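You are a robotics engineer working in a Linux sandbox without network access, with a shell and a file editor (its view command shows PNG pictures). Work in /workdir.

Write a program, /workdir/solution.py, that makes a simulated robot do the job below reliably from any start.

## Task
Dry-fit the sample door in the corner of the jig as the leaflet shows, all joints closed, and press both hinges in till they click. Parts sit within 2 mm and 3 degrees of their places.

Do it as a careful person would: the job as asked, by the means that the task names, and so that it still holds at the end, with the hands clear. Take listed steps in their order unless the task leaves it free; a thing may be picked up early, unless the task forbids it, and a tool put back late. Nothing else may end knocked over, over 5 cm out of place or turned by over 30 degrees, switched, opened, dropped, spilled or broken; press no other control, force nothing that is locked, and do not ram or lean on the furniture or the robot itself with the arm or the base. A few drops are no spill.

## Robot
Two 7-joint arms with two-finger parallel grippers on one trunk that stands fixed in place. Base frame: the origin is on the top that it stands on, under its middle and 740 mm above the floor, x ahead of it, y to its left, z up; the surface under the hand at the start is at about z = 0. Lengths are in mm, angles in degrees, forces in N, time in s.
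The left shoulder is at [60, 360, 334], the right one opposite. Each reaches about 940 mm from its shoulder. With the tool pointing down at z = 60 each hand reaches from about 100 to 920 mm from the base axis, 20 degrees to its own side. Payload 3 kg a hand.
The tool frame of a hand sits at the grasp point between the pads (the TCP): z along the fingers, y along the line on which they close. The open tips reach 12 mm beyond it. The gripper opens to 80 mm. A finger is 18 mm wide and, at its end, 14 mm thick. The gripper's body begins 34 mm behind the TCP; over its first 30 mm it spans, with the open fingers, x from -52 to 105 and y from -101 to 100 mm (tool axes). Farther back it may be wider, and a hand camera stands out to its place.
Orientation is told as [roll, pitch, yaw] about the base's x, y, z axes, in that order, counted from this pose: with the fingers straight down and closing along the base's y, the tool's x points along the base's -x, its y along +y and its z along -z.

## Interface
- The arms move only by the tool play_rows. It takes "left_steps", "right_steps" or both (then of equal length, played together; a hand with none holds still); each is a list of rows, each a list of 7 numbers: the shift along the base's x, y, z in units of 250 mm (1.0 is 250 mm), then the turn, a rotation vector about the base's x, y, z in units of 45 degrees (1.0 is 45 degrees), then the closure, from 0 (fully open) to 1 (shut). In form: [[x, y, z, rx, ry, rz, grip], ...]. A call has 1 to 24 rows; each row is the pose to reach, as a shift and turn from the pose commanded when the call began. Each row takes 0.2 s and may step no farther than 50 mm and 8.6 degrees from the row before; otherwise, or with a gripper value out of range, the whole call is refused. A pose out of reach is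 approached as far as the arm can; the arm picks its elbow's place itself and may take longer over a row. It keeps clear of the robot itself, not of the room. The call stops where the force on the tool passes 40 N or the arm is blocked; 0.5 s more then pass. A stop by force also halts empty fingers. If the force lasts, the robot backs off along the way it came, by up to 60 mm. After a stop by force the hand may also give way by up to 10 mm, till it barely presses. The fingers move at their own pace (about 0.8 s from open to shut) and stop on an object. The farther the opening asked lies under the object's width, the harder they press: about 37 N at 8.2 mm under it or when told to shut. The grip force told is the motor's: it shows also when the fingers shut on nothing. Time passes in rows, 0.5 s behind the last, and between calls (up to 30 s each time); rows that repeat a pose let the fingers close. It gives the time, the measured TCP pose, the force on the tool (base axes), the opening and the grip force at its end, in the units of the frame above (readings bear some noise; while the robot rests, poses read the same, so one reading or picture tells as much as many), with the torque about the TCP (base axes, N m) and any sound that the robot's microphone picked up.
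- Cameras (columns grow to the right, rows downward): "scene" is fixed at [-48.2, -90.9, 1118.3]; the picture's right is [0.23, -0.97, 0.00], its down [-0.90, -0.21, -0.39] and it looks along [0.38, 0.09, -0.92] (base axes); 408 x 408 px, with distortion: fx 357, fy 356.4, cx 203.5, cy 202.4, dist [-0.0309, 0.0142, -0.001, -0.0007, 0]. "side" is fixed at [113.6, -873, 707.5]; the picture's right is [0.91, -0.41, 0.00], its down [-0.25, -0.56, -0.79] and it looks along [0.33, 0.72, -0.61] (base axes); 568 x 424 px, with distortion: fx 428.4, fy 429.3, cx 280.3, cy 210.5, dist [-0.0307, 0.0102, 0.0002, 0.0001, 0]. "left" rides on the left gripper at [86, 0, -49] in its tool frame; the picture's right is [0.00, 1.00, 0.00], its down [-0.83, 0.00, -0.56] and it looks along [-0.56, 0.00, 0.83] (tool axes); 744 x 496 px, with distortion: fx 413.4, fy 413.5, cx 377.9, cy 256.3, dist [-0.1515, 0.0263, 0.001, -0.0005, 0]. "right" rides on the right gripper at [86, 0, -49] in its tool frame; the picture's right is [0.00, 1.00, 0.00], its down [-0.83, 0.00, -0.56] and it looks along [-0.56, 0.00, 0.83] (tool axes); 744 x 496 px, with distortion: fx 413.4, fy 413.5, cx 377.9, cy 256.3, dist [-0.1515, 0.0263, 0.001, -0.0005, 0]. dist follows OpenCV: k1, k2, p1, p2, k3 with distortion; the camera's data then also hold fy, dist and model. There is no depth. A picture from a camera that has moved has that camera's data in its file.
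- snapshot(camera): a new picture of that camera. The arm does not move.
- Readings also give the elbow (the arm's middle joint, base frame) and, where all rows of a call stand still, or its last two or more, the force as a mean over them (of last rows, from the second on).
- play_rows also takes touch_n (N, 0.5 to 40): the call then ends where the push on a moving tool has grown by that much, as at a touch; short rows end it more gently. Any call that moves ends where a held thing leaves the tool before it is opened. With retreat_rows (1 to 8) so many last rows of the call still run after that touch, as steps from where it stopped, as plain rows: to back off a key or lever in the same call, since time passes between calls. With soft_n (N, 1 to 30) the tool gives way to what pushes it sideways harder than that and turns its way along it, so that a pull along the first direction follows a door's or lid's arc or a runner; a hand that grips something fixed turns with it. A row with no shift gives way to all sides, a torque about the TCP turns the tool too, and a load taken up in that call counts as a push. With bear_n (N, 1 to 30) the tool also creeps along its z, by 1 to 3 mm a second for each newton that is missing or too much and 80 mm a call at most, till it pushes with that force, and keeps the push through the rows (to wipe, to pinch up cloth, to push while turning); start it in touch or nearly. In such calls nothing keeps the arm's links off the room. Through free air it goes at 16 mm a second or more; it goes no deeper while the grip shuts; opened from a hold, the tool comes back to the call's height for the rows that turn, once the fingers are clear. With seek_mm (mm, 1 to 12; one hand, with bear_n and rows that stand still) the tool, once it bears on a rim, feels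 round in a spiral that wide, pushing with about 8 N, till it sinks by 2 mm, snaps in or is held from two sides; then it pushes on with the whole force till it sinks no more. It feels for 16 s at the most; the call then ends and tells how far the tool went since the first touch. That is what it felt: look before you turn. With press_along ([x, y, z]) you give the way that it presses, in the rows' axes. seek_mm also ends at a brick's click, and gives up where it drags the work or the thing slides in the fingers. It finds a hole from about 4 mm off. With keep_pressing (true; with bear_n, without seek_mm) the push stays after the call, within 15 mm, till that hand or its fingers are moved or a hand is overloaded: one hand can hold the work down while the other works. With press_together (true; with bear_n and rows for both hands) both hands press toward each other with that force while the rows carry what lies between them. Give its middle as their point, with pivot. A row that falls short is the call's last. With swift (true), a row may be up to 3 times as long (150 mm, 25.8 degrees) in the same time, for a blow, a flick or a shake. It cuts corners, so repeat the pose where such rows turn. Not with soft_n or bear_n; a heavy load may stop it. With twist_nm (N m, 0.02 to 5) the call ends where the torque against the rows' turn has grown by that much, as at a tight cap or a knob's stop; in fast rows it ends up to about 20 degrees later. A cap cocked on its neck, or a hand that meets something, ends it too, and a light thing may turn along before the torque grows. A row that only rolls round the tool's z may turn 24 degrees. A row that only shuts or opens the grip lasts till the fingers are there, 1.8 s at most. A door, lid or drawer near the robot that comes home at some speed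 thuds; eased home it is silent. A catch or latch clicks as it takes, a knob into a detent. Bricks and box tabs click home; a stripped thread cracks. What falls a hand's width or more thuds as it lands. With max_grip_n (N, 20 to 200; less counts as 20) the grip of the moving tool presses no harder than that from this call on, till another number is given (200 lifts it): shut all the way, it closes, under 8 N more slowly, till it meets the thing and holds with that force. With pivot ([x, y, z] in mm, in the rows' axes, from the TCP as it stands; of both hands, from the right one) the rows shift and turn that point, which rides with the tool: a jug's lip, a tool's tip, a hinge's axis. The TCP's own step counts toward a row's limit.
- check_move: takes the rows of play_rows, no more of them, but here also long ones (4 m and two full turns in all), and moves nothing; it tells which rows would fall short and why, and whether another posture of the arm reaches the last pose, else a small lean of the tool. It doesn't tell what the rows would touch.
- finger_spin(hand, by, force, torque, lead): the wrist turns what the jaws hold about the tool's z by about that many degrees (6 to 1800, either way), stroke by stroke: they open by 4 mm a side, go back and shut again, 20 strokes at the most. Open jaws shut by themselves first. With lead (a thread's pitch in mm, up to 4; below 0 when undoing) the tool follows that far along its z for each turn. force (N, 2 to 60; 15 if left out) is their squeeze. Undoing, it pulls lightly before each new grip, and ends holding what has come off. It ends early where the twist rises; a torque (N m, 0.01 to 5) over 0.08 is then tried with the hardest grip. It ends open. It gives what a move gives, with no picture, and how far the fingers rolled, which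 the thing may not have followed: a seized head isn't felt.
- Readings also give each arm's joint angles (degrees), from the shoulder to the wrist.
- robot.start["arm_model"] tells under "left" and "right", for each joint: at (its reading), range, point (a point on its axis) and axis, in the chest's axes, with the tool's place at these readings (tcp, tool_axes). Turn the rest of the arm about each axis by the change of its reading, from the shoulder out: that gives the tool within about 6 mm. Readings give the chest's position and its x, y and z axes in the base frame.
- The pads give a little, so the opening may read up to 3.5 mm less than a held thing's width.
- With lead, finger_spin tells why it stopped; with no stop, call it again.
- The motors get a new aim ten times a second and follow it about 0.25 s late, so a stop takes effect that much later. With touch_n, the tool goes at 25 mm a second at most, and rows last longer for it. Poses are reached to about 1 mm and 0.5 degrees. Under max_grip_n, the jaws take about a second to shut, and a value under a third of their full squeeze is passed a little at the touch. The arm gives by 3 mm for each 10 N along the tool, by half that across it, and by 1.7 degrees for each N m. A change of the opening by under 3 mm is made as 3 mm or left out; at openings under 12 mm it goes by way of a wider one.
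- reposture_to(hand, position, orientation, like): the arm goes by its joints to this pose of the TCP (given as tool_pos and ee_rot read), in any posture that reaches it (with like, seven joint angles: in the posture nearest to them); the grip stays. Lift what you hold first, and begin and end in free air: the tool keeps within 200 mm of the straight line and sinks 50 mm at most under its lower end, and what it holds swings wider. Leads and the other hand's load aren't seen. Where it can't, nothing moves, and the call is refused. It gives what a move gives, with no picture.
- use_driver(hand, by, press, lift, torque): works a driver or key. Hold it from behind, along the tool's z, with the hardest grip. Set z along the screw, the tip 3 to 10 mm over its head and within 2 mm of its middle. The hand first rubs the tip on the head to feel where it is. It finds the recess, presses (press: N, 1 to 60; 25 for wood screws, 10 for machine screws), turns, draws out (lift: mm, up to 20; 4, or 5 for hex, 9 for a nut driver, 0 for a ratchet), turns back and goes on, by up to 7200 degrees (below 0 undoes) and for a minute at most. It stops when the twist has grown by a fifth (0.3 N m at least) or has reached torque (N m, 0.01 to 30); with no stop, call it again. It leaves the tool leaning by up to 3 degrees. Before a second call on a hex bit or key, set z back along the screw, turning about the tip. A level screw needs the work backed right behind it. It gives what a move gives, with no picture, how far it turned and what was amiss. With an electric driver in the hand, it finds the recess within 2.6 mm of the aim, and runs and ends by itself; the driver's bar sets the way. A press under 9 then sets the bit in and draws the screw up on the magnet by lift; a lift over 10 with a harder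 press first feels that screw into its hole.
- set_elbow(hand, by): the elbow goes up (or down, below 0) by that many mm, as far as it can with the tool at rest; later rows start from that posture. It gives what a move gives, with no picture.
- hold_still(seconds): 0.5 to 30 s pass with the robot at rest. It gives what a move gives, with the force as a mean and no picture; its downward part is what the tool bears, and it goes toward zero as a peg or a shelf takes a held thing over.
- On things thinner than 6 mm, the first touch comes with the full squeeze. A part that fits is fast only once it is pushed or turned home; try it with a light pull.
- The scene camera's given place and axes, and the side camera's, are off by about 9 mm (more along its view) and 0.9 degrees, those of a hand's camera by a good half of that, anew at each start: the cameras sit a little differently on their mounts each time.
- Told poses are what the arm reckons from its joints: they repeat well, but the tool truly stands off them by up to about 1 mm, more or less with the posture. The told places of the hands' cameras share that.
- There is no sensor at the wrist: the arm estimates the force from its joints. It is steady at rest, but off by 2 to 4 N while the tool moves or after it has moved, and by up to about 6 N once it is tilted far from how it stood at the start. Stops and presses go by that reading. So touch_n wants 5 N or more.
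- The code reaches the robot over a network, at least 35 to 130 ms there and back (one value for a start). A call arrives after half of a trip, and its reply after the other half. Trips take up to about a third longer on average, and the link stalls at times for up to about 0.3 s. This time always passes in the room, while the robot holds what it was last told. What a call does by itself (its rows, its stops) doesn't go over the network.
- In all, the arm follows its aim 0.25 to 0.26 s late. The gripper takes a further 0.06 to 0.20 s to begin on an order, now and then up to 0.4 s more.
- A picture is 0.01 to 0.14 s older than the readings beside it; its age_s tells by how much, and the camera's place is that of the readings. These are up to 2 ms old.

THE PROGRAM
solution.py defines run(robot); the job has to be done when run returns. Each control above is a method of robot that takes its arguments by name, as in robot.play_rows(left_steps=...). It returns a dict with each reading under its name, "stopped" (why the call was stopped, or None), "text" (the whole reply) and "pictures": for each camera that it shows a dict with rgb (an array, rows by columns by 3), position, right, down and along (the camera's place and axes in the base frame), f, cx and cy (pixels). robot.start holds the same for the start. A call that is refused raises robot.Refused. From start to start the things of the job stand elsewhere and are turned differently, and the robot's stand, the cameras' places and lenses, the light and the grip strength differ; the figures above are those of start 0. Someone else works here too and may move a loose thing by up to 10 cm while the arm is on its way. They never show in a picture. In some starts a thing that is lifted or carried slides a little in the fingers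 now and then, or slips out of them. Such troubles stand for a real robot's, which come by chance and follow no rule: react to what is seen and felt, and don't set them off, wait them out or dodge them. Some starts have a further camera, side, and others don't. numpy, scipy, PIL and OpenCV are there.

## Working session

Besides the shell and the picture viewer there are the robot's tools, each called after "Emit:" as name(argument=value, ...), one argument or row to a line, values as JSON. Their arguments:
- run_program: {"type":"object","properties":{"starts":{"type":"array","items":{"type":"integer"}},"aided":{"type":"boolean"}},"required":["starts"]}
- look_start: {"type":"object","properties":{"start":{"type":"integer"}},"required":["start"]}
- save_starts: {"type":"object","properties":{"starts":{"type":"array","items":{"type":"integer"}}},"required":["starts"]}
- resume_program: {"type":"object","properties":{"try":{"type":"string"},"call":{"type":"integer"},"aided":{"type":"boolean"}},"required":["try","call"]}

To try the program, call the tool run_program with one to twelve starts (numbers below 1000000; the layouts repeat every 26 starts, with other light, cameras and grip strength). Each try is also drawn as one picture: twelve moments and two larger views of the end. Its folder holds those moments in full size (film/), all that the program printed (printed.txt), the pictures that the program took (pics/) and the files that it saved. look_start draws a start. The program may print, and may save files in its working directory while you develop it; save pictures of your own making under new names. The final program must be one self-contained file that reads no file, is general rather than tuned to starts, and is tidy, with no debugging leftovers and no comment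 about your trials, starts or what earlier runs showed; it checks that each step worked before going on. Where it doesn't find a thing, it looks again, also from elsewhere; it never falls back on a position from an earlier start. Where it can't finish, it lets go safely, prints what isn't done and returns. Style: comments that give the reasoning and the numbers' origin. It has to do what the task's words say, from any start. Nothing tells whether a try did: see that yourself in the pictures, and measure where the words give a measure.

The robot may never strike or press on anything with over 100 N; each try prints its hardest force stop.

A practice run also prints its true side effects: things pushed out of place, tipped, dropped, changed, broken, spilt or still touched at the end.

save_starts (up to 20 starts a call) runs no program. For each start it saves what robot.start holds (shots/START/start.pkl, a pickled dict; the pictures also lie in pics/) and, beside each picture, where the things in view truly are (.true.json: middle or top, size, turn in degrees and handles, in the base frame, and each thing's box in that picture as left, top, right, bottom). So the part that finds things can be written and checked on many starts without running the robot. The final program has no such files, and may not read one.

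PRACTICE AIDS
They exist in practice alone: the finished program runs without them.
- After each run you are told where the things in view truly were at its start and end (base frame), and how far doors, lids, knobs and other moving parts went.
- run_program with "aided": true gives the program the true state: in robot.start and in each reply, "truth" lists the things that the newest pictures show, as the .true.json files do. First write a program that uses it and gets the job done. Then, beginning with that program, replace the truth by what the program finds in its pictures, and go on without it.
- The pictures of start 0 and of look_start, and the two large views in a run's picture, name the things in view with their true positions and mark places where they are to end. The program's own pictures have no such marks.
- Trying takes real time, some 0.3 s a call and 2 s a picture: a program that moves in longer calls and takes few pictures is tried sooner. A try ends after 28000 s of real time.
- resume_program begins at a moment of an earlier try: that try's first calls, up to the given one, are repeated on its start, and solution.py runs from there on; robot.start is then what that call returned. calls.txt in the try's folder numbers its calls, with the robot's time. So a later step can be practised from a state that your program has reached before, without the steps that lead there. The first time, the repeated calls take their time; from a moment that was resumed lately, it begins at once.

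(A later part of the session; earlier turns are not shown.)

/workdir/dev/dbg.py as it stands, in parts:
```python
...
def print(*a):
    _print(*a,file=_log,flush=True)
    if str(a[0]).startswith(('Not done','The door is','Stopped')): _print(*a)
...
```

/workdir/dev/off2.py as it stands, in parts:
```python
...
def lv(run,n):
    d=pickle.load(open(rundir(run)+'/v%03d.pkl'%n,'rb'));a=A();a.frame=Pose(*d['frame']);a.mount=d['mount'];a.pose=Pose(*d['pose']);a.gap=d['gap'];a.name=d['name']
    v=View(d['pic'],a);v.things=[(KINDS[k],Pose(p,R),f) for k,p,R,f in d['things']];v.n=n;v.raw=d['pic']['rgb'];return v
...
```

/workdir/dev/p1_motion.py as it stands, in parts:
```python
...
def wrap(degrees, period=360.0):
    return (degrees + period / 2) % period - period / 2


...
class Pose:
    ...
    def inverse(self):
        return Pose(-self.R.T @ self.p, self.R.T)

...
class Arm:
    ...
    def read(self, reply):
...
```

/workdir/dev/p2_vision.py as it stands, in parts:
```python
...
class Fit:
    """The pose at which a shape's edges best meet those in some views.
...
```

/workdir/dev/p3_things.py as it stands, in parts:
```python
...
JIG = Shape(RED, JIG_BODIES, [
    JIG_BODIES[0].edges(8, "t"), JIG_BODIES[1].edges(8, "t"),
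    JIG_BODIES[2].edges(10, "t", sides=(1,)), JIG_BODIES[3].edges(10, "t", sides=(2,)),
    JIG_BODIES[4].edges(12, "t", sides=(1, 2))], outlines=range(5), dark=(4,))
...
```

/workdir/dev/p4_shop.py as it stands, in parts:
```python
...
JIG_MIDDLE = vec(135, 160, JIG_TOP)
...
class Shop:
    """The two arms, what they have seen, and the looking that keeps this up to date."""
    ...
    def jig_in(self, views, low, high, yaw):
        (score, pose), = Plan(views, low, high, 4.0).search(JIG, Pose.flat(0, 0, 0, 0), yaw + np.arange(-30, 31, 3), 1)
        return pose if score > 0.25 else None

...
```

```bash
cd /workdir; sed -n 341,670p dev/p5_job.py; cat dev/dbg.py
```

```text
        self.let_go(arm, 2.2)

    def slide(self, thing, step, trim):
        """Slide a part of the frame home. If it is out by more than a little, a joint may have jammed,
        so it is drawn open first."""
        options = [self.grip_option(thing, pinch(x, SHALLOW, yaw, pitch), thing.kind.width,
                                    abs(pitch) / 3 + (x / 15) ** 2, step.place)
                   for x, yaw, pitch in itertools.product((0, -20, 20, -45, 45), (0, 180), (0, 12, 24))]
        arm, (_, (poses, _), _, grip, width, opening) = self.choose(options)
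        self.use(arm)
        arm.travel(poses)
        self.close_on(arm, thing, grip, width, opening)
        offset = step.error(thing.pose)[0][:2]
        for stop in step.way[-2:0:-1] if offset.max() > 2.5 else ():
            if (offset < stop - 1).any():
                offset = np.maximum(offset, stop)
                arm.move(step.at(offset) * grip, 3, touch_n=20)
        for stop in step.way[1:-1]:
            if (offset > stop + 1).any():
                offset = np.minimum(offset, stop)
                arm.move(step.at(offset + trim) * grip, 4, touch_n=20)
        arm.move(step.at(step.way[-1] + trim) * grip, 3, settle=2, touch_n=20)
        thing.pose = step.at(np.maximum(0, (arm.pose * grip.inverse()).p - step.place.p)[:2])
        self.let_go(arm, 2.2)

    def push(self, thing, step, axis, trim):
        """Push a slat or stile toward the back fence (axis 0) or the side fence (axis 1) with the
        fingers' edges. Along its side they are spread, which squares it. At a slat's end they are
        shut, and keep 7 mm off its middle: the first slat lies partly under the stile's lip."""
        offset, yaw = step.error(thing.pose)
        back = np.eye(3)[axis]
        half = (thing.kind.width, thing.kind.length)[axis] / 2 + FINGER_WIDTH / 2
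        end = step.place.p + back * (half + trim[axis]) + ((offset[0] + 7) * axis, 0, 0)
        end[2] = TIP + (JIG_TOP + 2.5 if tipped(thing) else BATTEN_TOP - 1.5)
        run = back * (max(0, offset[axis]) + 6 + 0.8 * abs(yaw))
        options = []
        for heading in (180 + 90 * axis, 90 * axis):
            tool = Pose(end, tool_axes(heading))
            options.append((float(heading < 180), [[hover(tool.shifted(run)), tool.shifted(run), tool, hover(tool)]]))
        arm, (_, (poses,)) = self.choose(options)
        _, start, tool, _ = poses
        self.use(arm)
        arm.travel(poses)
        arm.closure = 1 - (50, 0)[axis] / FULL_GAP
        arm.go(above(start, 22), settle=2)
        if arm.move(start, 10, touch_n=TOUCH):
            raise Trouble("the fingers met something on their way down")
        arm.move(tool, 3, settle=1, touch_n=15)
        offset[axis] = max(0, (arm.pose.p - end) @ back)
        thing.pose = step.at(offset[:2])
        arm.go(arm.aim.shifted(back * 4))
        arm.go(hover(arm.aim), 35)

    def fit_board(self, thing, step):
        trim, aimed, nudges = np.zeros(2), np.zeros(2, bool), 0
        for _ in range(ATTEMPTS):
            self.observe(thing)
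            offset = step.error(thing.pose)[0][:2]
            off = step.off(thing.pose, NEAR if nudges < 3 else NEAR_ENOUGH)
            if not off.any():
                return
            if (aimed & (offset > 2.5)).any():
                thing.groove_known &= step.kind in (BORED_STILE, SLAT)
                raise Trouble(f"the {step.name} has jammed")
            # What is left after a slide or push is the arm's own error; the next one allows for it.
            trim -= 0.7 * offset * (aimed & off & (offset > -2.5))
            aimed[:] = False
            if not step.under_way(thing.pose):
                self.lay(thing, step)
                continue
            if step.kind is SLAT:
                axis = int(offset[1] > 2.5 and not (tipped(thing) and offset[0] > 2.5))
                self.push(thing, step, axis, trim)
                aimed[axis] = True
            else:
                self.slide(thing, step, trim)
                aimed[:] = True
            nudges += 1
        raise Trouble(f"the {step.name} could not be fitted")

    # -- keeping the door together ------------------------------------------------------------

    def loosen(self, thing):
        if thing in self.fitted:
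            self.fitted.remove(thing)
            self.loose.append(thing)

    def locate(self, thing, step, view, covers):
        """Whether a picture of the door shows a fitted part in its place, or else shoved along its
        joints; its pose is then kept. Only the edges that no other part touches can be judged. An
        inner slat is not tried sideways, since its beads look like edges."""
        askew = itertools.product((0, 9), (0, 9, -9))
        if step.kind is SLAT:
            outermost = not any(later.kind is SLAT for later in self.boards[STEPS.index(step) + 1:])
            askew = [(x, 0) for x in (0, 9, 18, 27) if outermost or x == 0]
        best, most = None, 1.5
        for (x, yaw), y in itertools.product(askew, range(0, 100, 9)):
            fit = Fit(step.kind.shape, step.at((x, y)) * Pose.flat(0, 0, 0, yaw), [view], (5, 5, 0, 0, 0, 2), covers)
            if step.error(fit.pose)[0].min() < -3:
                continue
            if x == y == yaw == 0 and all(fit.shares > 0.35):
                best = fit
                break
            if fit.hits.sum() - 0.6 * fit.shown.sum() > most:
                best, most = fit, fit.hits.sum() - 0.6 * fit.shown.sum()
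        if best:
            thing.pose = best.pose
        return bool(best)

    def review(self):
        """Look at the door so far. If a part has been knocked out of it, those that came later are
        taken out too, so that the work can go on from there in the leaflet's order."""
        begun, boards = [], self.boards
        if self.target:
            self.observe(self.target)
            begun = [(self.target.pose, self.target.kind.body)]
            if self.target.kind is not HINGE and on_jig(self.target.pose.p):
                boards.append(self.target)
        view = self.look_down(DOOR_CORNERS, 300)
        self.anchor(view, self.target)
        for k, (thing, step) in enumerate(zip(self.boards, STEPS)):
            if not self.locate(thing, step, view, self.covers(thing) + begun):
                self.search(thing)
            if not step.under_way(thing.pose):
                for later in list(zip(boards, STEPS))[:k:-1]:
                    self.take_out(*later)
                self.loosen(thing)
                self.target = thing
                return

    def open_joint(self, limit):
        """The part to bear on if a joint has opened by over `limit`, as (thing, step, axis), or None.
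        Toward the back fence, the outermost stile or slat drives all the others before it. Gaps of
        up to 4 mm in an unfinished frame are closed by the steps to come; a finished one holds its
        slats and the rails' ends."""
        parts = list(zip(self.boards, STEPS))
        finished = len(parts) == len(STEPS)
        parts = [(thing, step) for thing, step in parts if not (finished and step.kind is SLAT)]
        for thing, step in parts:
            if step.off(thing.pose, limit if finished else 4)[1]:
                return thing, step, 1
        parts = [(thing, step) for thing, step in parts if step.kind is not RAIL]
        if any(step.off(thing.pose, limit if finished else 4)[0] for thing, step in parts):
            return *parts[-1], 0
        return None

    def close_up(self, thing, step, axis):
        if step.kind in (BORED_STILE, SLAT):        # hinges or neighbours leave no room for a grip
            self.push(thing, step, axis, np.minimum(step.way[-1], 0))
        else:
            self.slide(thing, step, np.zeros(2))

    # -- hinges -------------------------------------------------------------------------------

    def staging_options(self, thing):
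        hinge, options = thing.pose, []
        self.mark_hinges()
        if hinge.R[2, 2] > 0.9:
            place = Pose(PANEL_MIDDLE + UP * CUP_DEPTH, turn(2, 90))
            return [self.grip_option(thing, upright_grip(heading, pitch), ARM_WIDTH, abs(pitch) / 10, place)
                    for heading, pitch in itertools.product(range(0, 360, 90), (0, 15, -15, 30))]
        # With its arm toward the first hinge, the second has to lie further off for the next grip.
        for way, off in ((90, 0), (-90, 28 * (len(self.fitted) > len(STEPS)))):
            place = Pose(PANEL_MIDDLE + (off, -0.6 * way, hinge.p[2] - floor_under(hinge)),
                         turn(2, way - arm_way(hinge)) @ hinge.R)
            tilted = place * tilted_grip(place)
            later = min(15, *(arm.cost([hover(tilted), tilted]) for arm in self.arms))
            for heading, askew, pitch in itertools.product((0, 180), (0, -15, 15, -30, 30, -42, 42), (0, 20, -10, 35, 47)):
                grip = lying_grip(hinge, 44 + abs(askew) / 6, heading, pitch, 15 + abs(pitch) / 14)
                options.append(self.grip_option(thing, grip, ARM_WIDTH, later + abs(askew) / 6 + abs(pitch) / 10,
                                                place, askew))
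            for side, heading, pitch in itertools.product((1, -1), (90, 270), (0, 20)):
                options.append(self.grip_option(thing, wing_grip(hinge, side, heading, pitch), 15,
                                                later + 4 + pitch / 5, place))
        return options

    def stage(self, thing):
        """Bring a hinge from wherever it is to the middle of the door's panel. There is room there
        for the next grip, which there may not be beside the leaflet."""
        arm, grip, put = self.take(thing, self.staging_options(thing))
        self.carry(arm, thing, grip, put)
        self.set_down(arm, put, 1.5)
        thing.pose = put * grip.inverse()
        self.let_go(arm, 12)

    def stand_up(self, thing):
        """Turn a staged hinge upright and stand it on a rail. The hand ends leaning the other
        way by 60 degrees, camera down, so the camera has to hang beyond the door's edge."""
        side, options = np.sign(thing.pose.R[2, 1]), []
        for x, (y, yaw), askew in itertools.product((150, 110), ((280, 0), (25, 180)), (0, -25, 25)):
            stand = Pose.flat(x, y, DOOR_TOP + CUP_DEPTH, yaw + askew + 90 - 90 * side)
            options.append(self.grip_option(thing, tilted_grip(thing.pose), ARM_WIDTH, abs(askew) / 12, stand))
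        arm, grip, put = self.take(thing, options)
        self.carry(arm, thing, grip, put)
        self.set_down(arm, put, 1)
        thing.pose = put * grip.inverse()
        self.let_go(arm, 14)

    def line_up(self, arm, grip, seat):
        """Where the hand has to be for the held hinge to sit in its bores, from one picture that
        shows both. The hinge may have slid or swivelled between the pads."""
        view = self.snap(arm)
        guesses = [arm.pose * Pose((x, 0, z), np.eye(3)) * grip.inverse() for z in (0, 5, 10) for x in (0, -3, 3)]
        held = best_fit(HINGE_SHAPE, guesses, [view], (5, 1, 5, 0.5, 3, 0.5), reaches=(14, 8, 5, 3), axes=arm.pose.R)
        bores = Fit(BORES, seat, [view], (3, 3, 0, 0, 0, 1), [(held.pose, body) for body in HINGE_BODIES])
        if held.share < 0.58 or bores.share < 0.7:
            raise Trouble("the hinge and its bores are not clearly seen")
        return bores.pose * held.pose.inverse() * arm.pose

    def insert(self, arm, put):
        """Lower a hinge into its bores. They are 0.7 mm wider than it is, so where it meets their
        rim it is tried that far to each side; feeling round under load would drag the door."""
        for aside in ((0, 0), (0.7, 0), (-0.7, 0), (0, 0.7), (0, -0.7)):
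            over = put.shifted((*aside, CUP_DEPTH + 2.5))
            arm.go(over, 6, settle=1)
            arm.go(over.shifted((over.p - arm.pose.p) * (1, 1, 0)), settle=1)
            arm.move(above(arm.aim, -CUP_DEPTH), 1.5, touch_n=TOUCH)
            if arm.pose.p[2] < put.p[2] + 6:
                return
        raise Trouble("the hinge does not enter its bores")

    def press_in(self, thing, seat):
        """Take an upright hinge from above, put it into its bores unless it is there already, and
        bear on it about 4 N harder at a time. True once it has clicked."""
        options = [self.grip_option(thing, upright_grip(90, pitch), ARM_WIDTH, abs(pitch) / 2, seat)
                   for pitch in (0, -10, 10, 20)]
        arm, grip, put = self.take(thing, options)
        arm.clicked = False
        if np.linalg.norm(thing.pose.p - seat.p) > 6:
            self.carry(arm, thing, grip, put)
            arm.go(above(put, 28), 12)
            self.insert(arm, self.line_up(arm, grip, seat))
        thing.pose = seat
        for _ in range(20):
            if arm.clicked or arm.force[2] > HARDEST_PRESS or arm.move(above(arm.aim, -2), settle=1):
                break
        arm.move(arm.pose, 3, settle=1)     # unwinds the arm, which would else flick the door
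        self.let_go(arm, 8)
        return arm.clicked

    def fit_hinge(self, thing, seat):
        for _ in range(ATTEMPTS):
            self.observe(thing)
            hinge = thing.pose
            try:
                if hinge.R[2, 2] > 0.9:
                    if self.press_in(thing, seat):
                        return
                elif abs(hinge.R[1, 2]) > 0.85 and (np.abs(hinge((0, 0, 55)) - PANEL_MIDDLE)[:2] < (36, 25)).all():
                    self.stand_up(thing)
                else:
                    self.stage(thing)
            except OutOfReach:
                self.setbacks += 1
                self.stage(thing)
        raise Trouble("a hinge could not be pressed in")

    # -- the whole ----------------------------------------------------------------------------

    def next_loose(self, kind):
        """The next part of a kind. Boards are taken from the far side, so that those close to a
        shoulder have room round them in their turn; hinges from the side away from the leaflet."""
        for height in (380, 300, 440, None):
            things = [thing for thing in self.loose if thing.kind is kind]
            if things:
                return min(things, key=lambda thing: -thing.pose((0, 0, 30))[1] if kind is HINGE else thing.pose.p[0])
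            if height:
                self.survey(height)
        raise Trouble(f"no {kind.name} is to be seen")

    def fit_next(self):
        count = len(self.boards)
        thing = self.target = self.target or self.next_loose(STEPS[count].kind if count < len(STEPS) else HINGE)
        if thing.kind is HINGE:
            self.fit_hinge(thing, self.boards[0].pose * SEATS[len(self.fitted) - count])
        else:
            self.fit_board(thing, STEPS[count])
        self.loose.remove(thing)
        self.fitted.append(thing)
        self.target, self.setbacks, self.bumps = None, 0, []

    def build(self):
        """Look at the door and do the first thing that it lacks, until it lacks nothing. A gap
        that will not close is given up by and by, so that it does not hold up the hinges."""
        self.get_ready()
        closings = 0
        for _ in range(ROUNDS):
            try:
                if self.fitted:
                    self.review()
                joint = self.open_joint(min(1 + 0.15 * closings, 1.8))
                if joint and closings < 7:
                    closings += 1
                    self.close_up(*joint)
                elif len(self.fitted) < sum(NEEDED.values()):
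                    self.fit_next()
                    closings = 0
                else:
                    self.closed = not joint
                    return
            except Trouble:
                if self.setbacks >= PATIENCE:
                    raise
                self.recover()

    def stand_back(self):
        """Put down whatever is held, and take the hand away from the work."""
        if self.busy:
            self.recover()
            self.park(self.busy)


def run(robot):
    joiner = Joiner(robot)
    for part in (joiner.build, joiner.stand_back):
        try:
            part()
        except Trouble as trouble:
            print(f"Stopped: {trouble}.")
    boards = len(joiner.boards)
    to_do = [step.name for step in STEPS[boards:]] + ["first hinge", "second hinge"][len(joiner.fitted) - boards:]
    to_do += [] if joiner.closed else ["a last look that shows all joints closed"]
    print("Not done: " + ", ".join(to_do) if to_do else "The door is closed and both hinges have clicked in.")

import pickle, time
np.set_printoptions(suppress=True,precision=1,linewidth=170)
CNT=[0]
_print=print;_log=open('log.txt','w')
def print(*a):
    _print(*a,file=_log,flush=True)
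    if str(a[0]).startswith(('Not done','The door is','Stopped')): _print(*a)
def T(a): return 't%.0f'%a.reply['time']
def P(p): return '%s y%.1f t%.1f'%(p.p.round(1),p.yaw,math.degrees(math.acos(min(1,p.R[2,2]))))
def show(a,tag=''):
    o=a.reply;n=a.name
    print(' ',tag,n[0],T(a),'aim',a.aim.p.round(1),'d',(a.pose.p-a.aim.p).round(1),'F',a.force.round(1),'gap',a.gap,'J',a.joints.round().astype(int).tolist(),(o['stopped'] or '')[:75],'')
def wrapm(cls,name,after):
    old=getattr(cls,name)
    def new(self,*a,**k):
        r=old(self,*a,**k);after(self,r,*a,**k);return r
    setattr(cls,name,new)
def _snap(self,arm):
    pic=self.robot.snapshot(camera=arm.name)['pictures'][arm.name];v=View(pic,arm);CNT[0]+=1;v.n=CNT[0]
    pickle.dump(dict(pic=pic,name=arm.name,frame=(arm.frame.p,arm.frame.R),mount=arm.mount.copy(),pose=(arm.pose.p,arm.pose.R),gap=arm.gap,
      things=[(t.kind.name,t.pose.p,t.pose.R,t in self.fitted) for t in self.loose+self.fitted]),open('v%03d.pkl'%v.n,'wb'))
    return v
Shop.snap=_snap
def _fit(self,r,shape,pose,views,*a,**k):
    import sys
    who=sys._getframe(2).f_code.co_name
    if who in('sightings','best_fit','locate') or who=='anchor' and self.shown.sum()==0 or who=='calibrate' and len(views)<7 or who=='anchor' and (self.share>.6 or self.shown.sum()<20) or who=='measure' and self.share>(.62 if shape.kind==ANY else .85) and self.worst>.5 or who=='review' and self.hits.sum()>=.8*self.shown.sum(): return
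    print('  fit',who,[getattr(v,'n',0) for v in views],P(self.pose),'moved',(self.pose.p-pose.p).round(1),'s%.2f w%.2f k%.2f'%(self.share,self.worst,self.slack),views[0].mount.round(2).tolist() if k.get('mount') is not None else '')
wrapm(Fit,'__init__',_fit)
_bf=best_fit
def best_fit(shape,guesses,views,*a,**k):
    import sys
    f=_bf(shape,guesses,views,*a,**k);who=sys._getframe(1).f_code.co_name
    if who=='line_up' or who=='measure' and not(f.share>(.66 if shape.kind==ANY else .85) and f.worst>.5 and np.linalg.norm(f.pose.p-guesses[0].p)<4):
        print('  best',who,[getattr(v,'n',0) for v in views],P(f.pose),'moved',(f.pose.p-guesses[0].p).round(1),'s%.2f w%.2f k%.2f'%(f.share,f.worst,f.slack))
    return f
def _gl(self,r,*a):
    import sys
    if sys._getframe(2).f_code.co_name=='carry' and not r[0]<6: print('  glide cost %.1f'%r[0])
wrapm(Arm,'glide',_gl)
_rp=Arm.reposture
def _rp2(self,q):
    try: _rp(self,q)
    except self.robot.Refused as e:
        print('  REFUSED',self.name[0],self.joints.round().astype(int).tolist(),q.round().astype(int).tolist(),'own %.0f room %.0f'%tuple(c[0] for c in self.clearances(q[None])),str(e)[:260]);raise
    if np.abs(self.joints-q).max()>15: print('  OTHER POSTURE',self.name[0],q.round().astype(int).tolist(),self.joints.round().astype(int).tolist())
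Arm.reposture=_rp2
_T=Trouble.__init__
def _tr(self,*a):
    _T(self,*a);print('  TROUBLE',*a)
Trouble.__init__=_tr
def _mv(self,r,goal,*a,**k):
    if r or np.abs(self.force).max()>12: show(self,'move')
    if r and 'as much as was asked' not in r: print('   TEXT',r,'|',' / '.join(l for l in self.reply['text'].split('\n') if not l.startswith(('left_','right_','chest','time'))))
wrapm(Arm,'move',_mv)
wrapm(Arm,'set_gap',lambda self,r,gap,**k:show(self,'gap%g'%gap) if gap==0 and 1<self.gap<30 else None)
wrapm(Shop,'survey',lambda self,r,*a:[print(' found',t.kind.name,P(t.pose)) for t in self.loose])
wrapm(Shop,'find_groove',lambda self,r,t:print(' groove',t.kind.name,P(t.pose),t.groove_known))
def _obs(self,r,t):
    k=len(self.boards)
    if t.kind is HINGE: print(T(self.busy),'hinge',P(t.pose))
    else:
        o,y=STEPS[k].error(t.pose);print(T(self.busy),STEPS[k].name,'offset',o.round(2).tolist(),'yaw %.2f'%y,P(t.pose)[-5:])
wrapm(Shop,'observe',_obs)
wrapm(Joiner,'review',lambda self,r:print(T(self.busy),'REVIEW',' '.join('(%.1f %.1f %.1f)'%(*s.error(t.pose)[0][:2],s.error(t.pose)[1]) for t,s in zip(self.boards,STEPS))))
wrapm(Shop,'shows_groove',lambda self,r,t,side:r is None and print('  side not seen',side))
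wrapm(Joiner,'insert',lambda self,r,arm,put:show(arm,'inserted %s'%(arm.pose.p-put.p).round(1)))
wrapm(Joiner,'line_up',lambda self,r,arm,grip,seat:print('  lineup',(r.p-seat(grip.p)).round(1),P(r)))
wrapm(Arm,'read',lambda self,r,reply:reply.get('heard') and print('  HEARD',reply['heard'],T(self),self.force.round(1)))
for _n in ('lay','slide','push','stage','stand_up','press_in','search','take_out','drag'):
    def _w(old,n):
        def new(self,*a,**k):
            print(' >',n,*[x for x in a[2:] if not isinstance(x,Pose)]);return old(self,*a,**k)
        return new
    setattr(Joiner,_n,_w(getattr(Joiner,_n),_n))
wrapm(Joiner,'drag',lambda self,r,t:show(self.busy,'dragged to '+P(t.pose)))
```

```bash
cd /workdir; cat /tmp/cal2.py; echo ------; cat dev/off2.py; echo -----; cat /tmp/cal.py; ls runs | tail -60 | tr '\n' ' '
```

```text
import sys
args=sys.argv[1:];sys.argv=sys.argv[:1]
exec(open('/workdir/dev/off2.py').read())
wide=(24,14,8,4,2,2)
for run in args:
    out=[]
    try: allv=[lv(run,n) for n in range(1,15)]
    except Exception: continue
    if [v.arm.name for v in allv]!=['left']*7+['right']*7 or np.abs(allv[13].arm.frame.p-allv[0].arm.frame.p).max()>0: continue
    sh=Shop.__new__(Shop);jigs=[]
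    for order in ((0,1,2,3,4,5,6),(0,3,4,2,1,5,6)):
        res=[]
        for a,vs in enumerate((allv[:7],allv[7:])):
            m=np.zeros(6)
            for v in vs: v.mount=m
            if len(jigs)<2: jigs.append(sh.jig_in(vs[:1],(-130,-130),(400,450),0))
            pose=jigs[a]
            for k in range(1,8):
                f=Fit(JIG,pose,[vs[i] for i in order[:k]],reaches=wide,mount=m);pose=f.pose
            res.append(f)
        d=res[0].pose.inverse()*res[1].pose
        out.append('s%.2f %.2f d %4.1f %4.1f y%5.2f'%(res[0].share,res[1].share,*(d(JIG_MIDDLE)-JIG_MIDDLE)[:2],d.yaw))
    print(run,' | '.join(out),flush=True)
------
exec(open('/workdir/dev/off.py').read())
KINDS={k.name:k for k in (BORED_STILE,PLAIN_STILE,RAIL,SLAT,HINGE)}
class A: pass
def rundir(run):
    a,_,b=str(run).partition('_');return glob.glob(f'/workdir/runs/{int(a):03d}_'+(f'start{b}' if b else '*'))[0]
def lv(run,n):
    d=pickle.load(open(rundir(run)+'/v%03d.pkl'%n,'rb'));a=A();a.frame=Pose(*d['frame']);a.mount=d['mount'];a.pose=Pose(*d['pose']);a.gap=d['gap'];a.name=d['name']
    v=View(d['pic'],a);v.things=[(KINDS[k],Pose(p,R),f) for k,p,R,f in d['things']];v.n=n;v.raw=d['pic']['rgb'];return v
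def lab(im,t): return cv2.putText(im,str(t),(5,22),0,.7,(0,0,255),2)
def sheet(run,ns,cols=3,f=.7,over=True):
    vs=[lv(run,n) for n in ns];tile([lab(draw(v,[(k.shape,p) for k,p,_ in v.things] if over else [],f),v.n) for v in vs],cols)
if __name__=='__main__' and len(sys.argv)>2:
    ns=[int(x) for x in sys.argv[2].split(',')];sheet(sys.argv[1],ns,1 if len(ns)==1 else 2 if len(ns)<=4 else 3,float(sys.argv[3]) if len(sys.argv)>3 else (1 if len(ns)<=4 else .7),len(sys.argv)<5)
-----
import sys
args=sys.argv[1:];sys.argv=sys.argv[:1]
exec(open('/workdir/dev/off2.py').read())
run=args[0];ns=range(int(args[1]),int(args[1])+7)
vs=[lv(run,n) for n in ns];m=np.zeros(6)
for v in vs: v.mount=m
sh=Shop.__new__(Shop)
jig=sh.jig_in(vs[:1],(-130,-130),(400,450),0);print(jig.p,jig.yaw)
wide=(24,14,8,4,2,2);pose=jig
for k in range(1,8):
    f=Fit(JIG,pose,vs[:k],reaches=wide,mount=m);pose=f.pose;print(k,pose.p.round(1),round(pose.yaw,2),m.round(2),'%.2f %.2f'%(f.share,f.worst))
for _ in range(3):
    f=Fit(JIG,pose,vs,reaches=wide,mount=m);pose=f.pose;print('again',pose.p.round(1),round(pose.yaw,2),m.round(2),'%.2f %.2f'%(f.share,f.worst))
m[:]=0
f=Fit(JIG,jig,vs,reaches=wide,mount=m);pose=f.pose;print('fresh',pose.p.round(1),round(pose.yaw,2),m.round(2),'%.2f %.2f'%(f.share,f.worst))
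print('leave one out')
for k in range(7):
    m[:]=0;f=Fit(JIG,jig,vs[:k]+vs[k+1:],reaches=wide,mount=m);print(k,f.pose.p.round(1),round(f.pose.yaw,2),m.round(2),'%.2f %.2f'%(f.share,f.worst))
    if k==0 or f.share>best[0]: best=f.share,f.pose,m.copy()
m[:]=best[2]
for v in vs:
    f=Fit(JIG,best[1],[v],(20,20,20,0,0,5),reaches=wide);print(v.n,(f.pose.p-best[1].p).round(1),round(f.pose.yaw-best[1].yaw,2),'%.2f'%f.share,v.arm.pose.p.round(),tool_angles(v.arm.pose.R).round(),pickle.load(open(rundir(run)+'/v%03d.pkl'%v.n,'rb'))['pic'].get('age_s'))
016_start56 016_start57 016_start58 016_start59 016_start60 016_start61 016_start62 016_start63 017_start56 018_start60 019_start60 020_start66 020_start70 020_start81 020_start86 021_start66 022_start108 022_start112 022_start114 022_start115 022_start116 022_start117 022_start119 022_start120 022_start121 022_start123 022_start124 022_start126 023_start124 024_start112 025_start112 026_start112 027_start119 028_start119 029_start25 030_start128 030_start129 030_start130 030_start131 030_start132 030_start133 030_start134 030_start135 030_start136 030_start137 030_start138 030_start139 031_start133 032_start140 032_start141 032_start142 032_start143 032_start144 032_start145 032_start146 032_start147 032_start148 032_start149 032_start150 032_start151 
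```

```bash
cd /workdir; cat dev/off.py; python3 /tmp/cal.py 32_142 8; python3 /tmp/cal.py 32_142 1;  python3 /tmp/cal.py 32_149 8; python3 /tmp/cal.py 32_149 1
```

```text
import sys,pickle,glob,json,os,time
exec(''.join(open(n).read() for n in sorted(glob.glob('/workdir/dev/p[0-9]_*.py'))))
np.set_printoptions(suppress=True,precision=2,linewidth=160)
class FakeArm:
    def __init__(s,pic,mount,gap=80):
        s.frame=Pose.flat(0,0,0,0);s.mount=mount
        u,_,vt=np.linalg.svd(np.c_[pic['right'],pic['down'],pic['along']])
        cam=Pose(pic['position'],u@vt);seat=Pose(CAMERA_AT,np.c_[(0,1,0),(-.827,0,-.562),(-.562,0,.827)])
        s.pose=cam*seat.inverse();s.gap=gap
def load(f,mounts,n=None,gap=80):
    pic,o=pickle.load(open(f,'rb'));b=os.path.basename(f)
    n=n or o.get('arm') or ('left' if b.startswith(('parts','stile','rail','g')) or (b[0]=='l' and b[1].isdigit()) else 'right')
    return View(pic,FakeArm(pic,mounts[n],gap))
def draw(v,items,f=2,crop=None,covers=()):
    im=cv2.resize(np.clip(255*(v.rgb/255)**.8,0,255).astype(np.uint8),None,fx=f,fy=f,interpolation=cv2.INTER_CUBIC);allp=[]
    for shape,pose in items:
        k=shape.samples(pose,v,covers);px=v.project(pose(shape.points[k]));allp+=list(px)
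        for x,y in px: cv2.circle(im,(int((x+.5)*f),int((y+.5)*f)),1,(0,255,0),-1)
    if crop:
        c=(np.mean(allp,0)*f).astype(int) if allp else (0,0);im=np.pad(im,((crop,crop),(crop,crop),(0,0)))[c[1]:c[1]+2*crop,c[0]:c[0]+2*crop]
    return np.ascontiguousarray(im[::-1,::-1,::-1])
def tile(ims,cols,out='/tmp/l.png'):
    ims=list(ims)+[ims[0]*0]*(-len(ims)%cols);cv2.imwrite(out,np.vstack([np.hstack(ims[i:i+cols]) for i in range(0,len(ims),cols)]))
[6. 2. 0.] 0.0
1 [ 7.3 -0.2  0. ] -0.24 [-1.21  0.91 -0.99  0.48  0.49  0.26] 1.00 1.00
2 [14.2 -3.7  0. ] 1.86 [-6.13  3.02 -1.3   0.95  1.2  -1.66] 1.00 1.00
3 [19.6 -8.2  0. ] 3.51 [-11.07   3.28  -1.62   1.03   2.18  -3.01] 1.00 0.99
4 [15.2 -4.2  0. ] 2.08 [-7.79  4.04 -1.86  1.1   1.47 -1.68] 0.89 0.76
5 [15.  -4.1  0. ] 2.04 [-7.76  3.98 -1.82  1.09  1.46 -1.63] 0.88 0.79
6 [14.8 -4.   0. ] 2.0 [-7.71  3.79 -1.83  1.05  1.45 -1.62] 0.90 0.82
7 [15. -4.  0.] 2.02 [-7.69  3.48 -1.92  0.99  1.45 -1.68] 0.88 0.78
again [15. -4.  0.] 2.02 [-7.69  3.48 -1.92  0.99  1.45 -1.68] 0.88 0.78
again [15. -4.  0.] 2.02 [-7.69  3.48 -1.92  0.99  1.45 -1.68] 0.88 0.78
again [15. -4.  0.] 2.02 [-7.69  3.48 -1.92  0.99  1.45 -1.68] 0.88 0.78
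fresh [15. -4.  0.] 2.01 [-7.68  3.48 -1.92  0.99  1.45 -1.68] 0.88 0.78
leave one out
0 [8.8 0.9 0. ] -0.15 [-2.78  3.27 -1.92  0.97  0.23  0.15] 0.92 0.85
1 [14.8 -3.9  0. ] 1.99 [-7.8   2.97 -1.95  0.87  1.45 -1.65] 0.86 0.77
2 [14.8 -3.8  0. ] 1.93 [-7.35  3.42 -1.93  1.    1.39 -1.64] 0.91 0.89
3 [15.3 -4.5  0. ] 2.17 [-8.03  3.49 -1.66  0.99  1.52 -1.83] 0.95 0.93
4 [15.1 -4.1  0. ] 2.06 [-7.63  3.46 -1.96  0.99  1.45 -1.74] 0.88 0.76
5 [15.2 -4.2  0. ] 2.06 [-7.84  3.57 -1.93  1.02  1.48 -1.71] 0.84 0.74
6 [14.8 -4.   0. ] 1.99 [-7.7   3.78 -1.83  1.05  1.45 -1.62] 0.90 0.82
8 [-0.2  0.   0.3] -0.01 1.00 [163. 155. 269.] [  0.  16. 180.] 0.1
9 [0.2 0.1 0.2] -0.05 1.00 [121. 122. 153.] [-0.  0. 60.] 0.082
10 [-0.2 -0.6  0.3] -0.01 1.00 [162. 122. 153.] [  0.  -0. 115.] 0.076
11 [ 6.7  0.2 -0.1] 0.2 0.93 [180. 300. 153.] [  0.   0. 180.] 0.081
12 [-4.8 -0.6  0.3] 0.12 1.00 [193.  21. 153.] [   0.    0. -180.] 0.094
13 [ 0.   0.1 -0.4] -0.01 1.00 [162. 200. 153.] [   0.   -0. -115.] 0.097
14 [-0.1  0.2 -0.7] -0.22 0.90 [123. 198. 153.] [ -0.  -0. -60.] 0.092
[14. 10.  0.] 0.0
1 [9.7 7.5 0. ] -0.19 [-1.39 -1.75 -4.73 -0.47  0.36  0.1 ] 1.00 1.00
2 [9.3 1.4 0. ] -0.09 [ 4.19  0.54 -4.42 -0.22  0.4   0.06] 1.00 1.00
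3 [10.3  0.4  0. ] 0.27 [ 3.22  0.35 -4.59 -0.23  0.6  -0.22] 1.00 1.00
4 [10.2  0.5  0. ] 0.2 [ 2.89  0.38 -4.72 -0.22  0.64 -0.13] 1.00 0.99
5 [10.   0.6  0. ] 0.14 [ 3.05  0.34 -4.73 -0.23  0.61 -0.09] 1.00 0.99
6 [10.1  0.4  0. ] 0.19 [ 2.95  0.14 -4.86 -0.25  0.64 -0.12] 0.99 0.98
7 [9.9 0.6 0. ] 0.13 [ 3.04  0.18 -4.77 -0.26  0.61 -0.08] 0.98 0.95
again [9.9 0.6 0. ] 0.13 [ 3.04  0.18 -4.77 -0.26  0.61 -0.08] 0.98 0.95
again [9.9 0.6 0. ] 0.13 [ 3.04  0.18 -4.77 -0.26  0.61 -0.08] 0.98 0.95
again [9.9 0.6 0. ] 0.13 [ 3.04  0.18 -4.77 -0.26  0.61 -0.08] 0.98 0.95
fresh [9.9 0.6 0. ] 0.13 [ 3.04  0.18 -4.77 -0.26  0.61 -0.08] 0.98 0.95
leave one out
0 [9.4 1.  0. ] -0.04 [ 3.58  0.36 -4.83 -0.21  0.48  0.05] 0.99 0.98
1 [9.8 0.7 0. ] 0.1 [ 2.94 -0.1  -4.78 -0.32  0.62 -0.05] 0.97 0.94
2 [9.9 0.6 0. ] 0.13 [ 3.    0.21 -4.76 -0.26  0.62 -0.09] 0.97 0.94
3 [10.2  0.4  0. ] 0.23 [ 2.96  0.2  -4.77 -0.25  0.64 -0.18] 0.98 0.95
4 [10.1  0.5  0. ] 0.18 [ 2.9   0.19 -4.76 -0.26  0.64 -0.12] 0.98 0.95
5 [9.9 0.7 0. ] 0.1 [ 3.15  0.29 -4.69 -0.24  0.58 -0.07] 1.00 0.99
6 [10.1  0.4  0. ] 0.19 [ 2.95  0.14 -4.86 -0.25  0.64 -0.12] 0.99 0.98
1 [ 0.   0.2 -0. ] -0.01 1.00 [164. 156. 269.] [  0.  16. 180.] 0.071
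2 [-0.  -0.1  0.1] -0.01 1.00 [124. 129. 153.] [-0.  0. 60.] 0.068
3 [0.1 0.  0. ] 0.03 1.00 [163. 122. 153.] [  0.  -0. 115.] 0.085
4 [ 0.1 -0.3 -0.2] 0.06 0.98 [187. 301. 153.] [   0.   -0. -180.] 0.075
5 [-0.7  0.  -0.3] 0.01 1.00 [189.  49. 153.] [ -0.  -0. 180.] 0.067
6 [-0.1 -0.5 -0.4] 0.01 1.00 [171. 195. 152.] [   0.   -0. -128.] 0.069
7 [-0.2  0.1 -0. ] -0.04 1.00 [123. 198. 153.] [  0.  -0. -60.] 0.088
[-2. 10.  0.] 0.0
1 [-3.8  9.7  0. ] -0.0 [-0.16 -1.24  1.46  0.01  0.03 -0.03] 1.00 1.00
2 [-4.1  7.9  0. ] 0.34 [-0.11 -0.86  1.42 -0.14  0.2  -0.35] 1.00 1.00
3 [-3.4  7.7  0. ] 0.42 [-1.12  0.13  1.05  0.03  0.37 -0.35] 1.00 1.00
4 [-3.2  7.3  0. ] 0.54 [-0.87 -0.24  1.44 -0.03  0.33 -0.49] 0.97 0.95
5 [-3.3  7.5  0. ] 0.44 [-1.12 -0.03  1.21  0.01  0.36 -0.37] 0.95 0.91
6 [-3.3  7.4  0. ] 0.48 [-1.11 -0.03  1.16  0.02  0.37 -0.39] 0.96 0.93
7 [-3.5  7.7  0. ] 0.4 [-1.27  0.09  1.05  0.03  0.38 -0.28] 0.94 0.90
again [-3.5  7.7  0. ] 0.4 [-1.27  0.09  1.05  0.03  0.38 -0.28] 0.94 0.90
again [-3.5  7.7  0. ] 0.4 [-1.27  0.09  1.05  0.03  0.38 -0.28] 0.94 0.90
again [-3.5  7.7  0. ] 0.4 [-1.27  0.09  1.05  0.03  0.38 -0.28] 0.94 0.90
fresh [-3.5  7.7  0. ] 0.4 [-1.27  0.09  1.05  0.03  0.38 -0.28] 0.94 0.90
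leave one out
0 [-4.1  8.1  0. ] 0.2 [-0.57 -0.15  1.18 -0.02  0.22 -0.14] 0.93 0.90
1 [-3.5  7.5  0. ] 0.41 [-1.2   0.28  1.1   0.06  0.39 -0.27] 0.94 0.88
2 [-3.7  7.7  0. ] 0.41 [-1.4  -0.    1.1   0.01  0.39 -0.26] 0.93 0.88
3 [-3.6  7.8  0. ] 0.35 [-1.38  0.19  0.9   0.04  0.4  -0.22] 0.96 0.96
4 [-3.6  7.7  0. ] 0.39 [-1.16  0.01  1.13  0.01  0.37 -0.27] 0.96 0.92
5 [-3.6  7.8  0. ] 0.36 [-1.18  0.22  1.    0.04  0.37 -0.26] 0.93 0.87
6 [-3.3  7.4  0. ] 0.48 [-1.11 -0.03  1.16  0.02  0.37 -0.39] 0.96 0.93
8 [-0.3  0.1  0.2] -0.03 1.00 [164. 156. 269.] [   0.   16. -180.] 0.051
9 [-0.1  0.3 -0.1] -0.03 1.00 [110. 133. 153.] [-0.  0. 60.] 0.044
10 [ 0.2  0.  -0.2] -0.03 1.00 [149. 130. 153.] [  0.   0. 115.] 0.027
11 [ 1.6 -0.   0.7] 0.06 0.95 [172. 308. 153.] [  0.   0. 180.] 0.029
12 [-1.7 -0.   0.2] -0.11 1.00 [175.  29. 152.] [ -0.  -0. 180.] 0.036
13 [ 0.1 -0.1  0. ] 0.05 1.00 [149. 207. 152.] [  -0.   -0. -115.] 0.026
14 [ 0.2  0.  -0.8] 0.04 0.95 [109. 206. 153.] [ -0.   0. -60.] 0.043
[-2. 10.  0.] 0.0
1 [-2.7 10.   0. ] -0.15 [-0.   -0.49  0.57  0.04  0.08  0.  ] 1.00 1.00
2 [-3.2  8.6  0. ] -0.1 [ 0.91 -1.59  0.41 -0.23  0.15 -0.08] 1.00 1.00
3 [-6.7 12.2  0. ] -1.33 [ 3.47 -0.69  0.97 -0.15 -0.41  0.94] 1.00 1.00
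4 [-6.1 11.6  0. ] -1.12 [ 3.31 -0.84  1.06 -0.16 -0.36  0.74] 0.97 0.95
5 [-6.1 11.6  0. ] -1.12 [ 3.18 -0.8   1.02 -0.14 -0.33  0.74] 0.95 0.92
6 [-5.8 11.9  0. ] -1.13 [ 2.98 -0.21  1.15 -0.06 -0.36  0.78] 0.95 0.93
7 [-6.4 12.3  0. ] -1.29 [ 3.06 -0.24  0.97 -0.08 -0.37  0.95] 0.94 0.94
again [-6.4 12.3  0. ] -1.29 [ 3.06 -0.24  0.97 -0.08 -0.37  0.95] 0.94 0.94
again [-6.4 12.3  0. ] -1.29 [ 3.06 -0.24  0.97 -0.08 -0.37  0.95] 0.94 0.94
again [-6.4 12.3  0. ] -1.29 [ 3.06 -0.24  0.97 -0.08 -0.37  0.95] 0.94 0.94
fresh [-6.4 12.3  0. ] -1.29 [ 3.06 -0.24  0.97 -0.08 -0.37  0.95] 0.94 0.94
leave one out
0 [-2.8  9.3  0. ] -0.03 [ 0.33 -0.71  1.12 -0.19  0.3  -0.12] 0.99 0.98
1 [-6.1 12.2  0. ] -1.24 [ 2.96  0.06  1.09  0.   -0.37  0.92] 0.93 0.92
2 [-6.3 12.1  0. ] -1.23 [ 2.92 -0.32  0.93 -0.11 -0.35  0.93] 0.92 0.90
3 [-6.6 12.6  0. ] -1.4 [ 3.06 -0.17  0.8  -0.07 -0.38  1.06] 0.95 0.92
4 [-6.4 12.3  0. ] -1.3 [ 3.15 -0.29  1.   -0.09 -0.39  0.96] 0.95 0.94
5 [-6.6 12.3  0. ] -1.33 [ 3.15 -0.38  1.   -0.1  -0.38  0.96] 0.94 0.91
6 [-5.8 11.9  0. ] -1.13 [ 2.98 -0.21  1.15 -0.06 -0.36  0.78] 0.95 0.93
1 [-0.9 -1.4 -0.5] 0.04 1.00 [164. 156. 269.] [  -0.   16. -180.] 0.038
2 [ 0.3  0.1 -0.4] 0.01 1.00 [111. 132. 153.] [ 0. -0. 60.] 0.055
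3 [-0.2  0.1  0.3] -0.05 1.00 [151. 130. 153.] [  0.  -0. 115.] 0.036
4 [-0.5  0.1  0.3] -0.02 0.98 [179. 309. 154.] [  0.  -0. 180.] 0.045
5 [-0.3  0.1  0.4] -0.17 1.00 [172.  29. 153.] [   0.   -0. -180.] 0.052
6 [ 0.4 -0.1 -0.2] 0.05 1.00 [158. 203. 153.] [   0.   -0. -128.] 0.032
7 [ 0.1 -0.2 -0.6] 0.02 1.00 [110. 206. 153.] [  0.   0. -60.] 0.036
```

```bash
cd /workdir; cat > /tmp/cal3.py <<'E'
import sys
args=sys.argv[1:];sys.argv=sys.argv[:1]
exec(open('/workdir/dev/off2.py').read())
wide=(24,14,8,4,2,2)
for run in args:
    out=[]
    try: allv=[lv(run,n) for n in range(1,15)]
    except Exception: continue
    if [v.arm.name for v in allv]!=['left']*7+['right']*7 or np.abs(allv[13].arm.frame.p-allv[0].arm.frame.p).max()>0: continue
    sh=Shop.__new__(Shop);jigs=[]
    for var in 'AB':
        res=[]
        for a,vs in enumerate((allv[:7],allv[7:])):
            m=np.zeros(6)
            for v in vs: v.mount=m
            if len(jigs)<2: jigs.append(sh.jig_in(vs[:1],(-130,-130),(400,450),0))
            pose=jigs[a]
            for k in range(1,8):
                f=Fit(JIG,pose,vs[:k] if var=='A' or k<2 else vs[1:k],reaches=wide,mount=m);pose=f.pose
            res.append(f)
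        d=res[0].pose.inverse()*res[1].pose
        fy=allv[0].arm.frame.yaw
        out.append('s%.2f %.2f d %4.1f %4.1f y %5.2f %5.2f'%(res[0].share,res[1].share,*(d(JIG_MIDDLE)-JIG_MIDDLE)[:2],wrap(res[0].pose.yaw+fy-180),wrap(res[1].pose.yaw+fy-180)))
    print(run,' | '.join(out),flush=True)
E
R=$(ls runs | grep -E '^(016|020|022|030|032)_' | sed 's/^0//; s/_start/_/'); A=$(echo $R | tr ' ' '\n' | awk 'NR%2'); B=$(echo $R | tr ' ' '\n' | awk 'NR%2==0'); (OMP_NUM_THREADS=1 python3 /tmp/cal3.py $A > /tmp/c3a.txt &  OMP_NUM_THREADS=1 python3 /tmp/cal3.py $B > /tmp/c3b.txt; wait); sort /tmp/c3a.txt /tmp/c3b.txt
```

```text
16_52 s0.98 0.99 d -0.4  0.4 y -0.00 -0.04 | s0.98 1.00 d -0.5  0.4 y  0.01  0.06
16_53 s1.00 0.97 d  0.4  0.1 y  0.15  0.03 | s1.00 0.97 d  0.4  0.1 y  0.06 -0.14
16_54 s0.98 0.92 d  0.7  0.9 y  0.20 -0.13 | s0.98 0.92 d  0.7  0.9 y  0.20 -0.10
16_55 s0.94 0.92 d  0.0 -0.0 y -0.09  0.09 | s0.93 0.94 d  0.0 -0.0 y -0.08 -0.07
16_56 s1.00 0.95 d  0.2 -0.4 y  0.11  0.01 | s1.00 0.97 d  0.2 -0.4 y -0.06  0.05
16_57 s0.98 0.87 d  0.6 -0.6 y -0.03  0.61 | s0.98 0.89 d  0.6 -0.6 y -0.03 -0.08
16_58 s0.98 0.95 d  0.5  0.3 y  0.18 -0.22 | s0.98 0.95 d  0.4  0.3 y  0.07 -0.00
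16_59 s0.99 0.88 d -0.6  0.5 y  0.19 -0.72 | s0.99 0.96 d -0.6  0.5 y  0.19 -0.10
16_60 s0.98 0.97 d  0.0 -0.1 y  0.24  0.01 | s0.99 0.96 d -0.0 -0.1 y  0.13  0.00
16_61 s0.96 0.98 d  0.2 -0.4 y  0.04  0.09 | s0.97 0.98 d  0.2 -0.5 y  0.09  0.06
16_62 s0.96 0.95 d  0.9 -0.5 y  1.19  0.05 | s0.99 0.95 d  1.0 -0.5 y  0.13  0.07
16_63 s1.00 0.98 d  0.4  0.3 y  0.07 -0.06 | s1.00 0.98 d  0.3  0.3 y  0.19 -0.01
20_66 s0.90 0.85 d -0.5 -0.4 y -0.11 -0.21 | s0.91 0.82 d -0.4 -0.4 y -0.17 -0.18
20_70 s1.00 0.96 d  0.1 -0.1 y -0.03  0.02 | s1.00 0.96 d  0.1 -0.0 y -0.13 -0.02
20_81 s0.94 0.99 d -0.5  0.2 y  0.76  0.15 | s0.94 0.98 d -0.6  0.2 y  0.24  0.11
20_86 s0.99 0.98 d -0.5  1.2 y -0.12 -0.18 | s1.00 0.98 d -0.6  1.2 y  0.32 -0.15
22_108 s0.99 0.97 d -0.1 -0.1 y  0.15 -0.04 | s0.99 0.96 d -0.1 -0.0 y  0.01 -0.01
22_112 s0.99 0.85 d  0.6 -0.8 y  0.04 -0.03 | s0.98 0.83 d  0.5 -0.8 y  0.12  0.23
22_114 s0.91 0.88 d -0.2  0.7 y  0.31 -0.33 | s0.88 0.86 d -0.1  0.7 y  0.22 -0.32
22_115 s0.98 0.97 d  0.6  0.1 y  0.43  0.01 | s1.00 0.98 d  0.6  0.1 y  0.09 -0.15
22_116 s0.99 0.93 d -0.2  1.0 y  0.13 -0.25 | s0.99 0.92 d -0.2  1.0 y -0.01 -0.26
22_117 s0.99 0.97 d -1.0  0.2 y  0.09 -0.07 | s0.97 0.97 d -1.1  0.2 y  0.36 -0.17
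22_119 s0.95 0.88 d  0.2 -0.1 y  0.30  0.11 | s0.95 0.87 d  0.3 -0.1 y  0.02  0.20
22_120 s0.98 0.97 d -0.4 -0.0 y  0.12 -0.07 | s0.97 0.96 d -0.4  0.0 y  0.08  0.03
22_121 s1.00 0.97 d -0.3 -0.3 y -0.09 -0.09 | s1.00 0.96 d -0.2 -0.3 y -0.06 -0.10
22_123 s0.99 0.95 d -0.4 -0.6 y -0.02  0.07 | s1.00 0.99 d -0.3 -0.6 y -0.12 -0.06
22_126 s0.96 0.91 d -0.3  0.3 y  0.21 -0.59 | s0.95 0.96 d -0.3  0.3 y  0.27 -0.06
30_128 s1.00 0.99 d  0.2 -0.2 y  0.11  0.02 | s1.00 0.99 d  0.2 -0.1 y  0.02 -0.07
30_129 s0.99 0.95 d -0.3  0.6 y  0.15  0.06 | s0.98 0.95 d -0.4  0.6 y  0.21 -0.04
30_130 s0.99 0.99 d -0.6  0.6 y  0.24  0.29 | s1.00 0.95 d -0.6  0.5 y  0.19  1.20
30_131 s0.99 0.96 d -0.5  0.1 y -0.04 -0.05 | s0.99 0.95 d -0.5  0.1 y -0.09 -0.09
30_132 s0.99 0.95 d -0.9 -0.4 y -0.12 -0.05 | s0.99 0.96 d -0.9 -0.4 y -0.08  0.08
30_133 s1.00 0.97 d  0.4  0.2 y  0.18 -0.22 | s1.00 0.96 d  0.3  0.2 y  0.18 -0.04
30_134 s0.98 0.91 d  0.8 -0.1 y  0.50  0.04 | s0.98 0.96 d  0.8 -0.0 y  0.21  0.18
30_135 s0.99 0.99 d  0.7 -0.5 y -0.12 -0.04 | s1.00 0.99 d  0.7 -0.5 y -0.14 -0.00
30_136 s0.99 0.97 d -0.4  0.8 y  0.61  0.07 | s0.99 0.96 d -0.4  0.8 y  0.39  0.12
30_137 s0.99 0.90 d  0.6 -0.3 y  0.15  0.10 | s0.99 0.86 d  0.5 -0.1 y -0.07  0.15
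30_138 s0.96 0.84 d -0.4  0.1 y  0.38 -0.02 | s0.94 0.89 d -0.4  0.1 y  0.15 -0.16
32_140 s0.99 0.95 d  0.2 -0.4 y -0.07 -0.08 | s0.99 0.94 d  0.3 -0.5 y -0.09  0.02
32_141 s0.97 0.94 d -0.7  0.1 y -0.12 -0.17 | s0.96 0.93 d -0.7  0.0 y -0.14 -0.18
32_142 s0.98 0.88 d -0.3 -0.3 y  0.13  2.02 | s0.99 0.92 d -0.3 -0.3 y -0.04 -0.15
32_143 s0.98 0.96 d -0.8  0.1 y  0.10  0.18 | s0.98 0.95 d -0.9  0.0 y  0.14  0.15
32_144 s0.99 0.95 d  0.1  0.5 y  0.01  0.05 | s0.99 0.96 d  0.1  0.5 y  0.01 -0.08
32_145 s0.95 0.98 d  0.3  0.0 y  0.21 -0.12 | s0.87 0.97 d  0.4  0.0 y  0.03 -0.04
32_146 s0.99 0.95 d  0.1  0.5 y  0.05 -0.04 | s0.99 0.94 d  0.1  0.5 y  0.06 -0.02
32_147 s0.97 0.93 d -0.6 -0.5 y  0.09  0.05 | s0.99 0.96 d -0.6 -0.5 y  0.05  0.02
32_148 s0.90 0.98 d  0.4 -0.1 y  0.27 -0.11 | s0.91 0.97 d  0.3 -0.1 y  0.21  0.07
32_149 s0.94 0.94 d -1.8 -0.6 y -1.29  0.40 | s0.99 0.93 d -1.9 -0.6 y -0.03  0.19
32_151 s1.00 0.95 d -0.3  0.5 y  0.11 -0.06 | s1.00 0.98 d -0.4  0.5 y  0.22 -0.05
```

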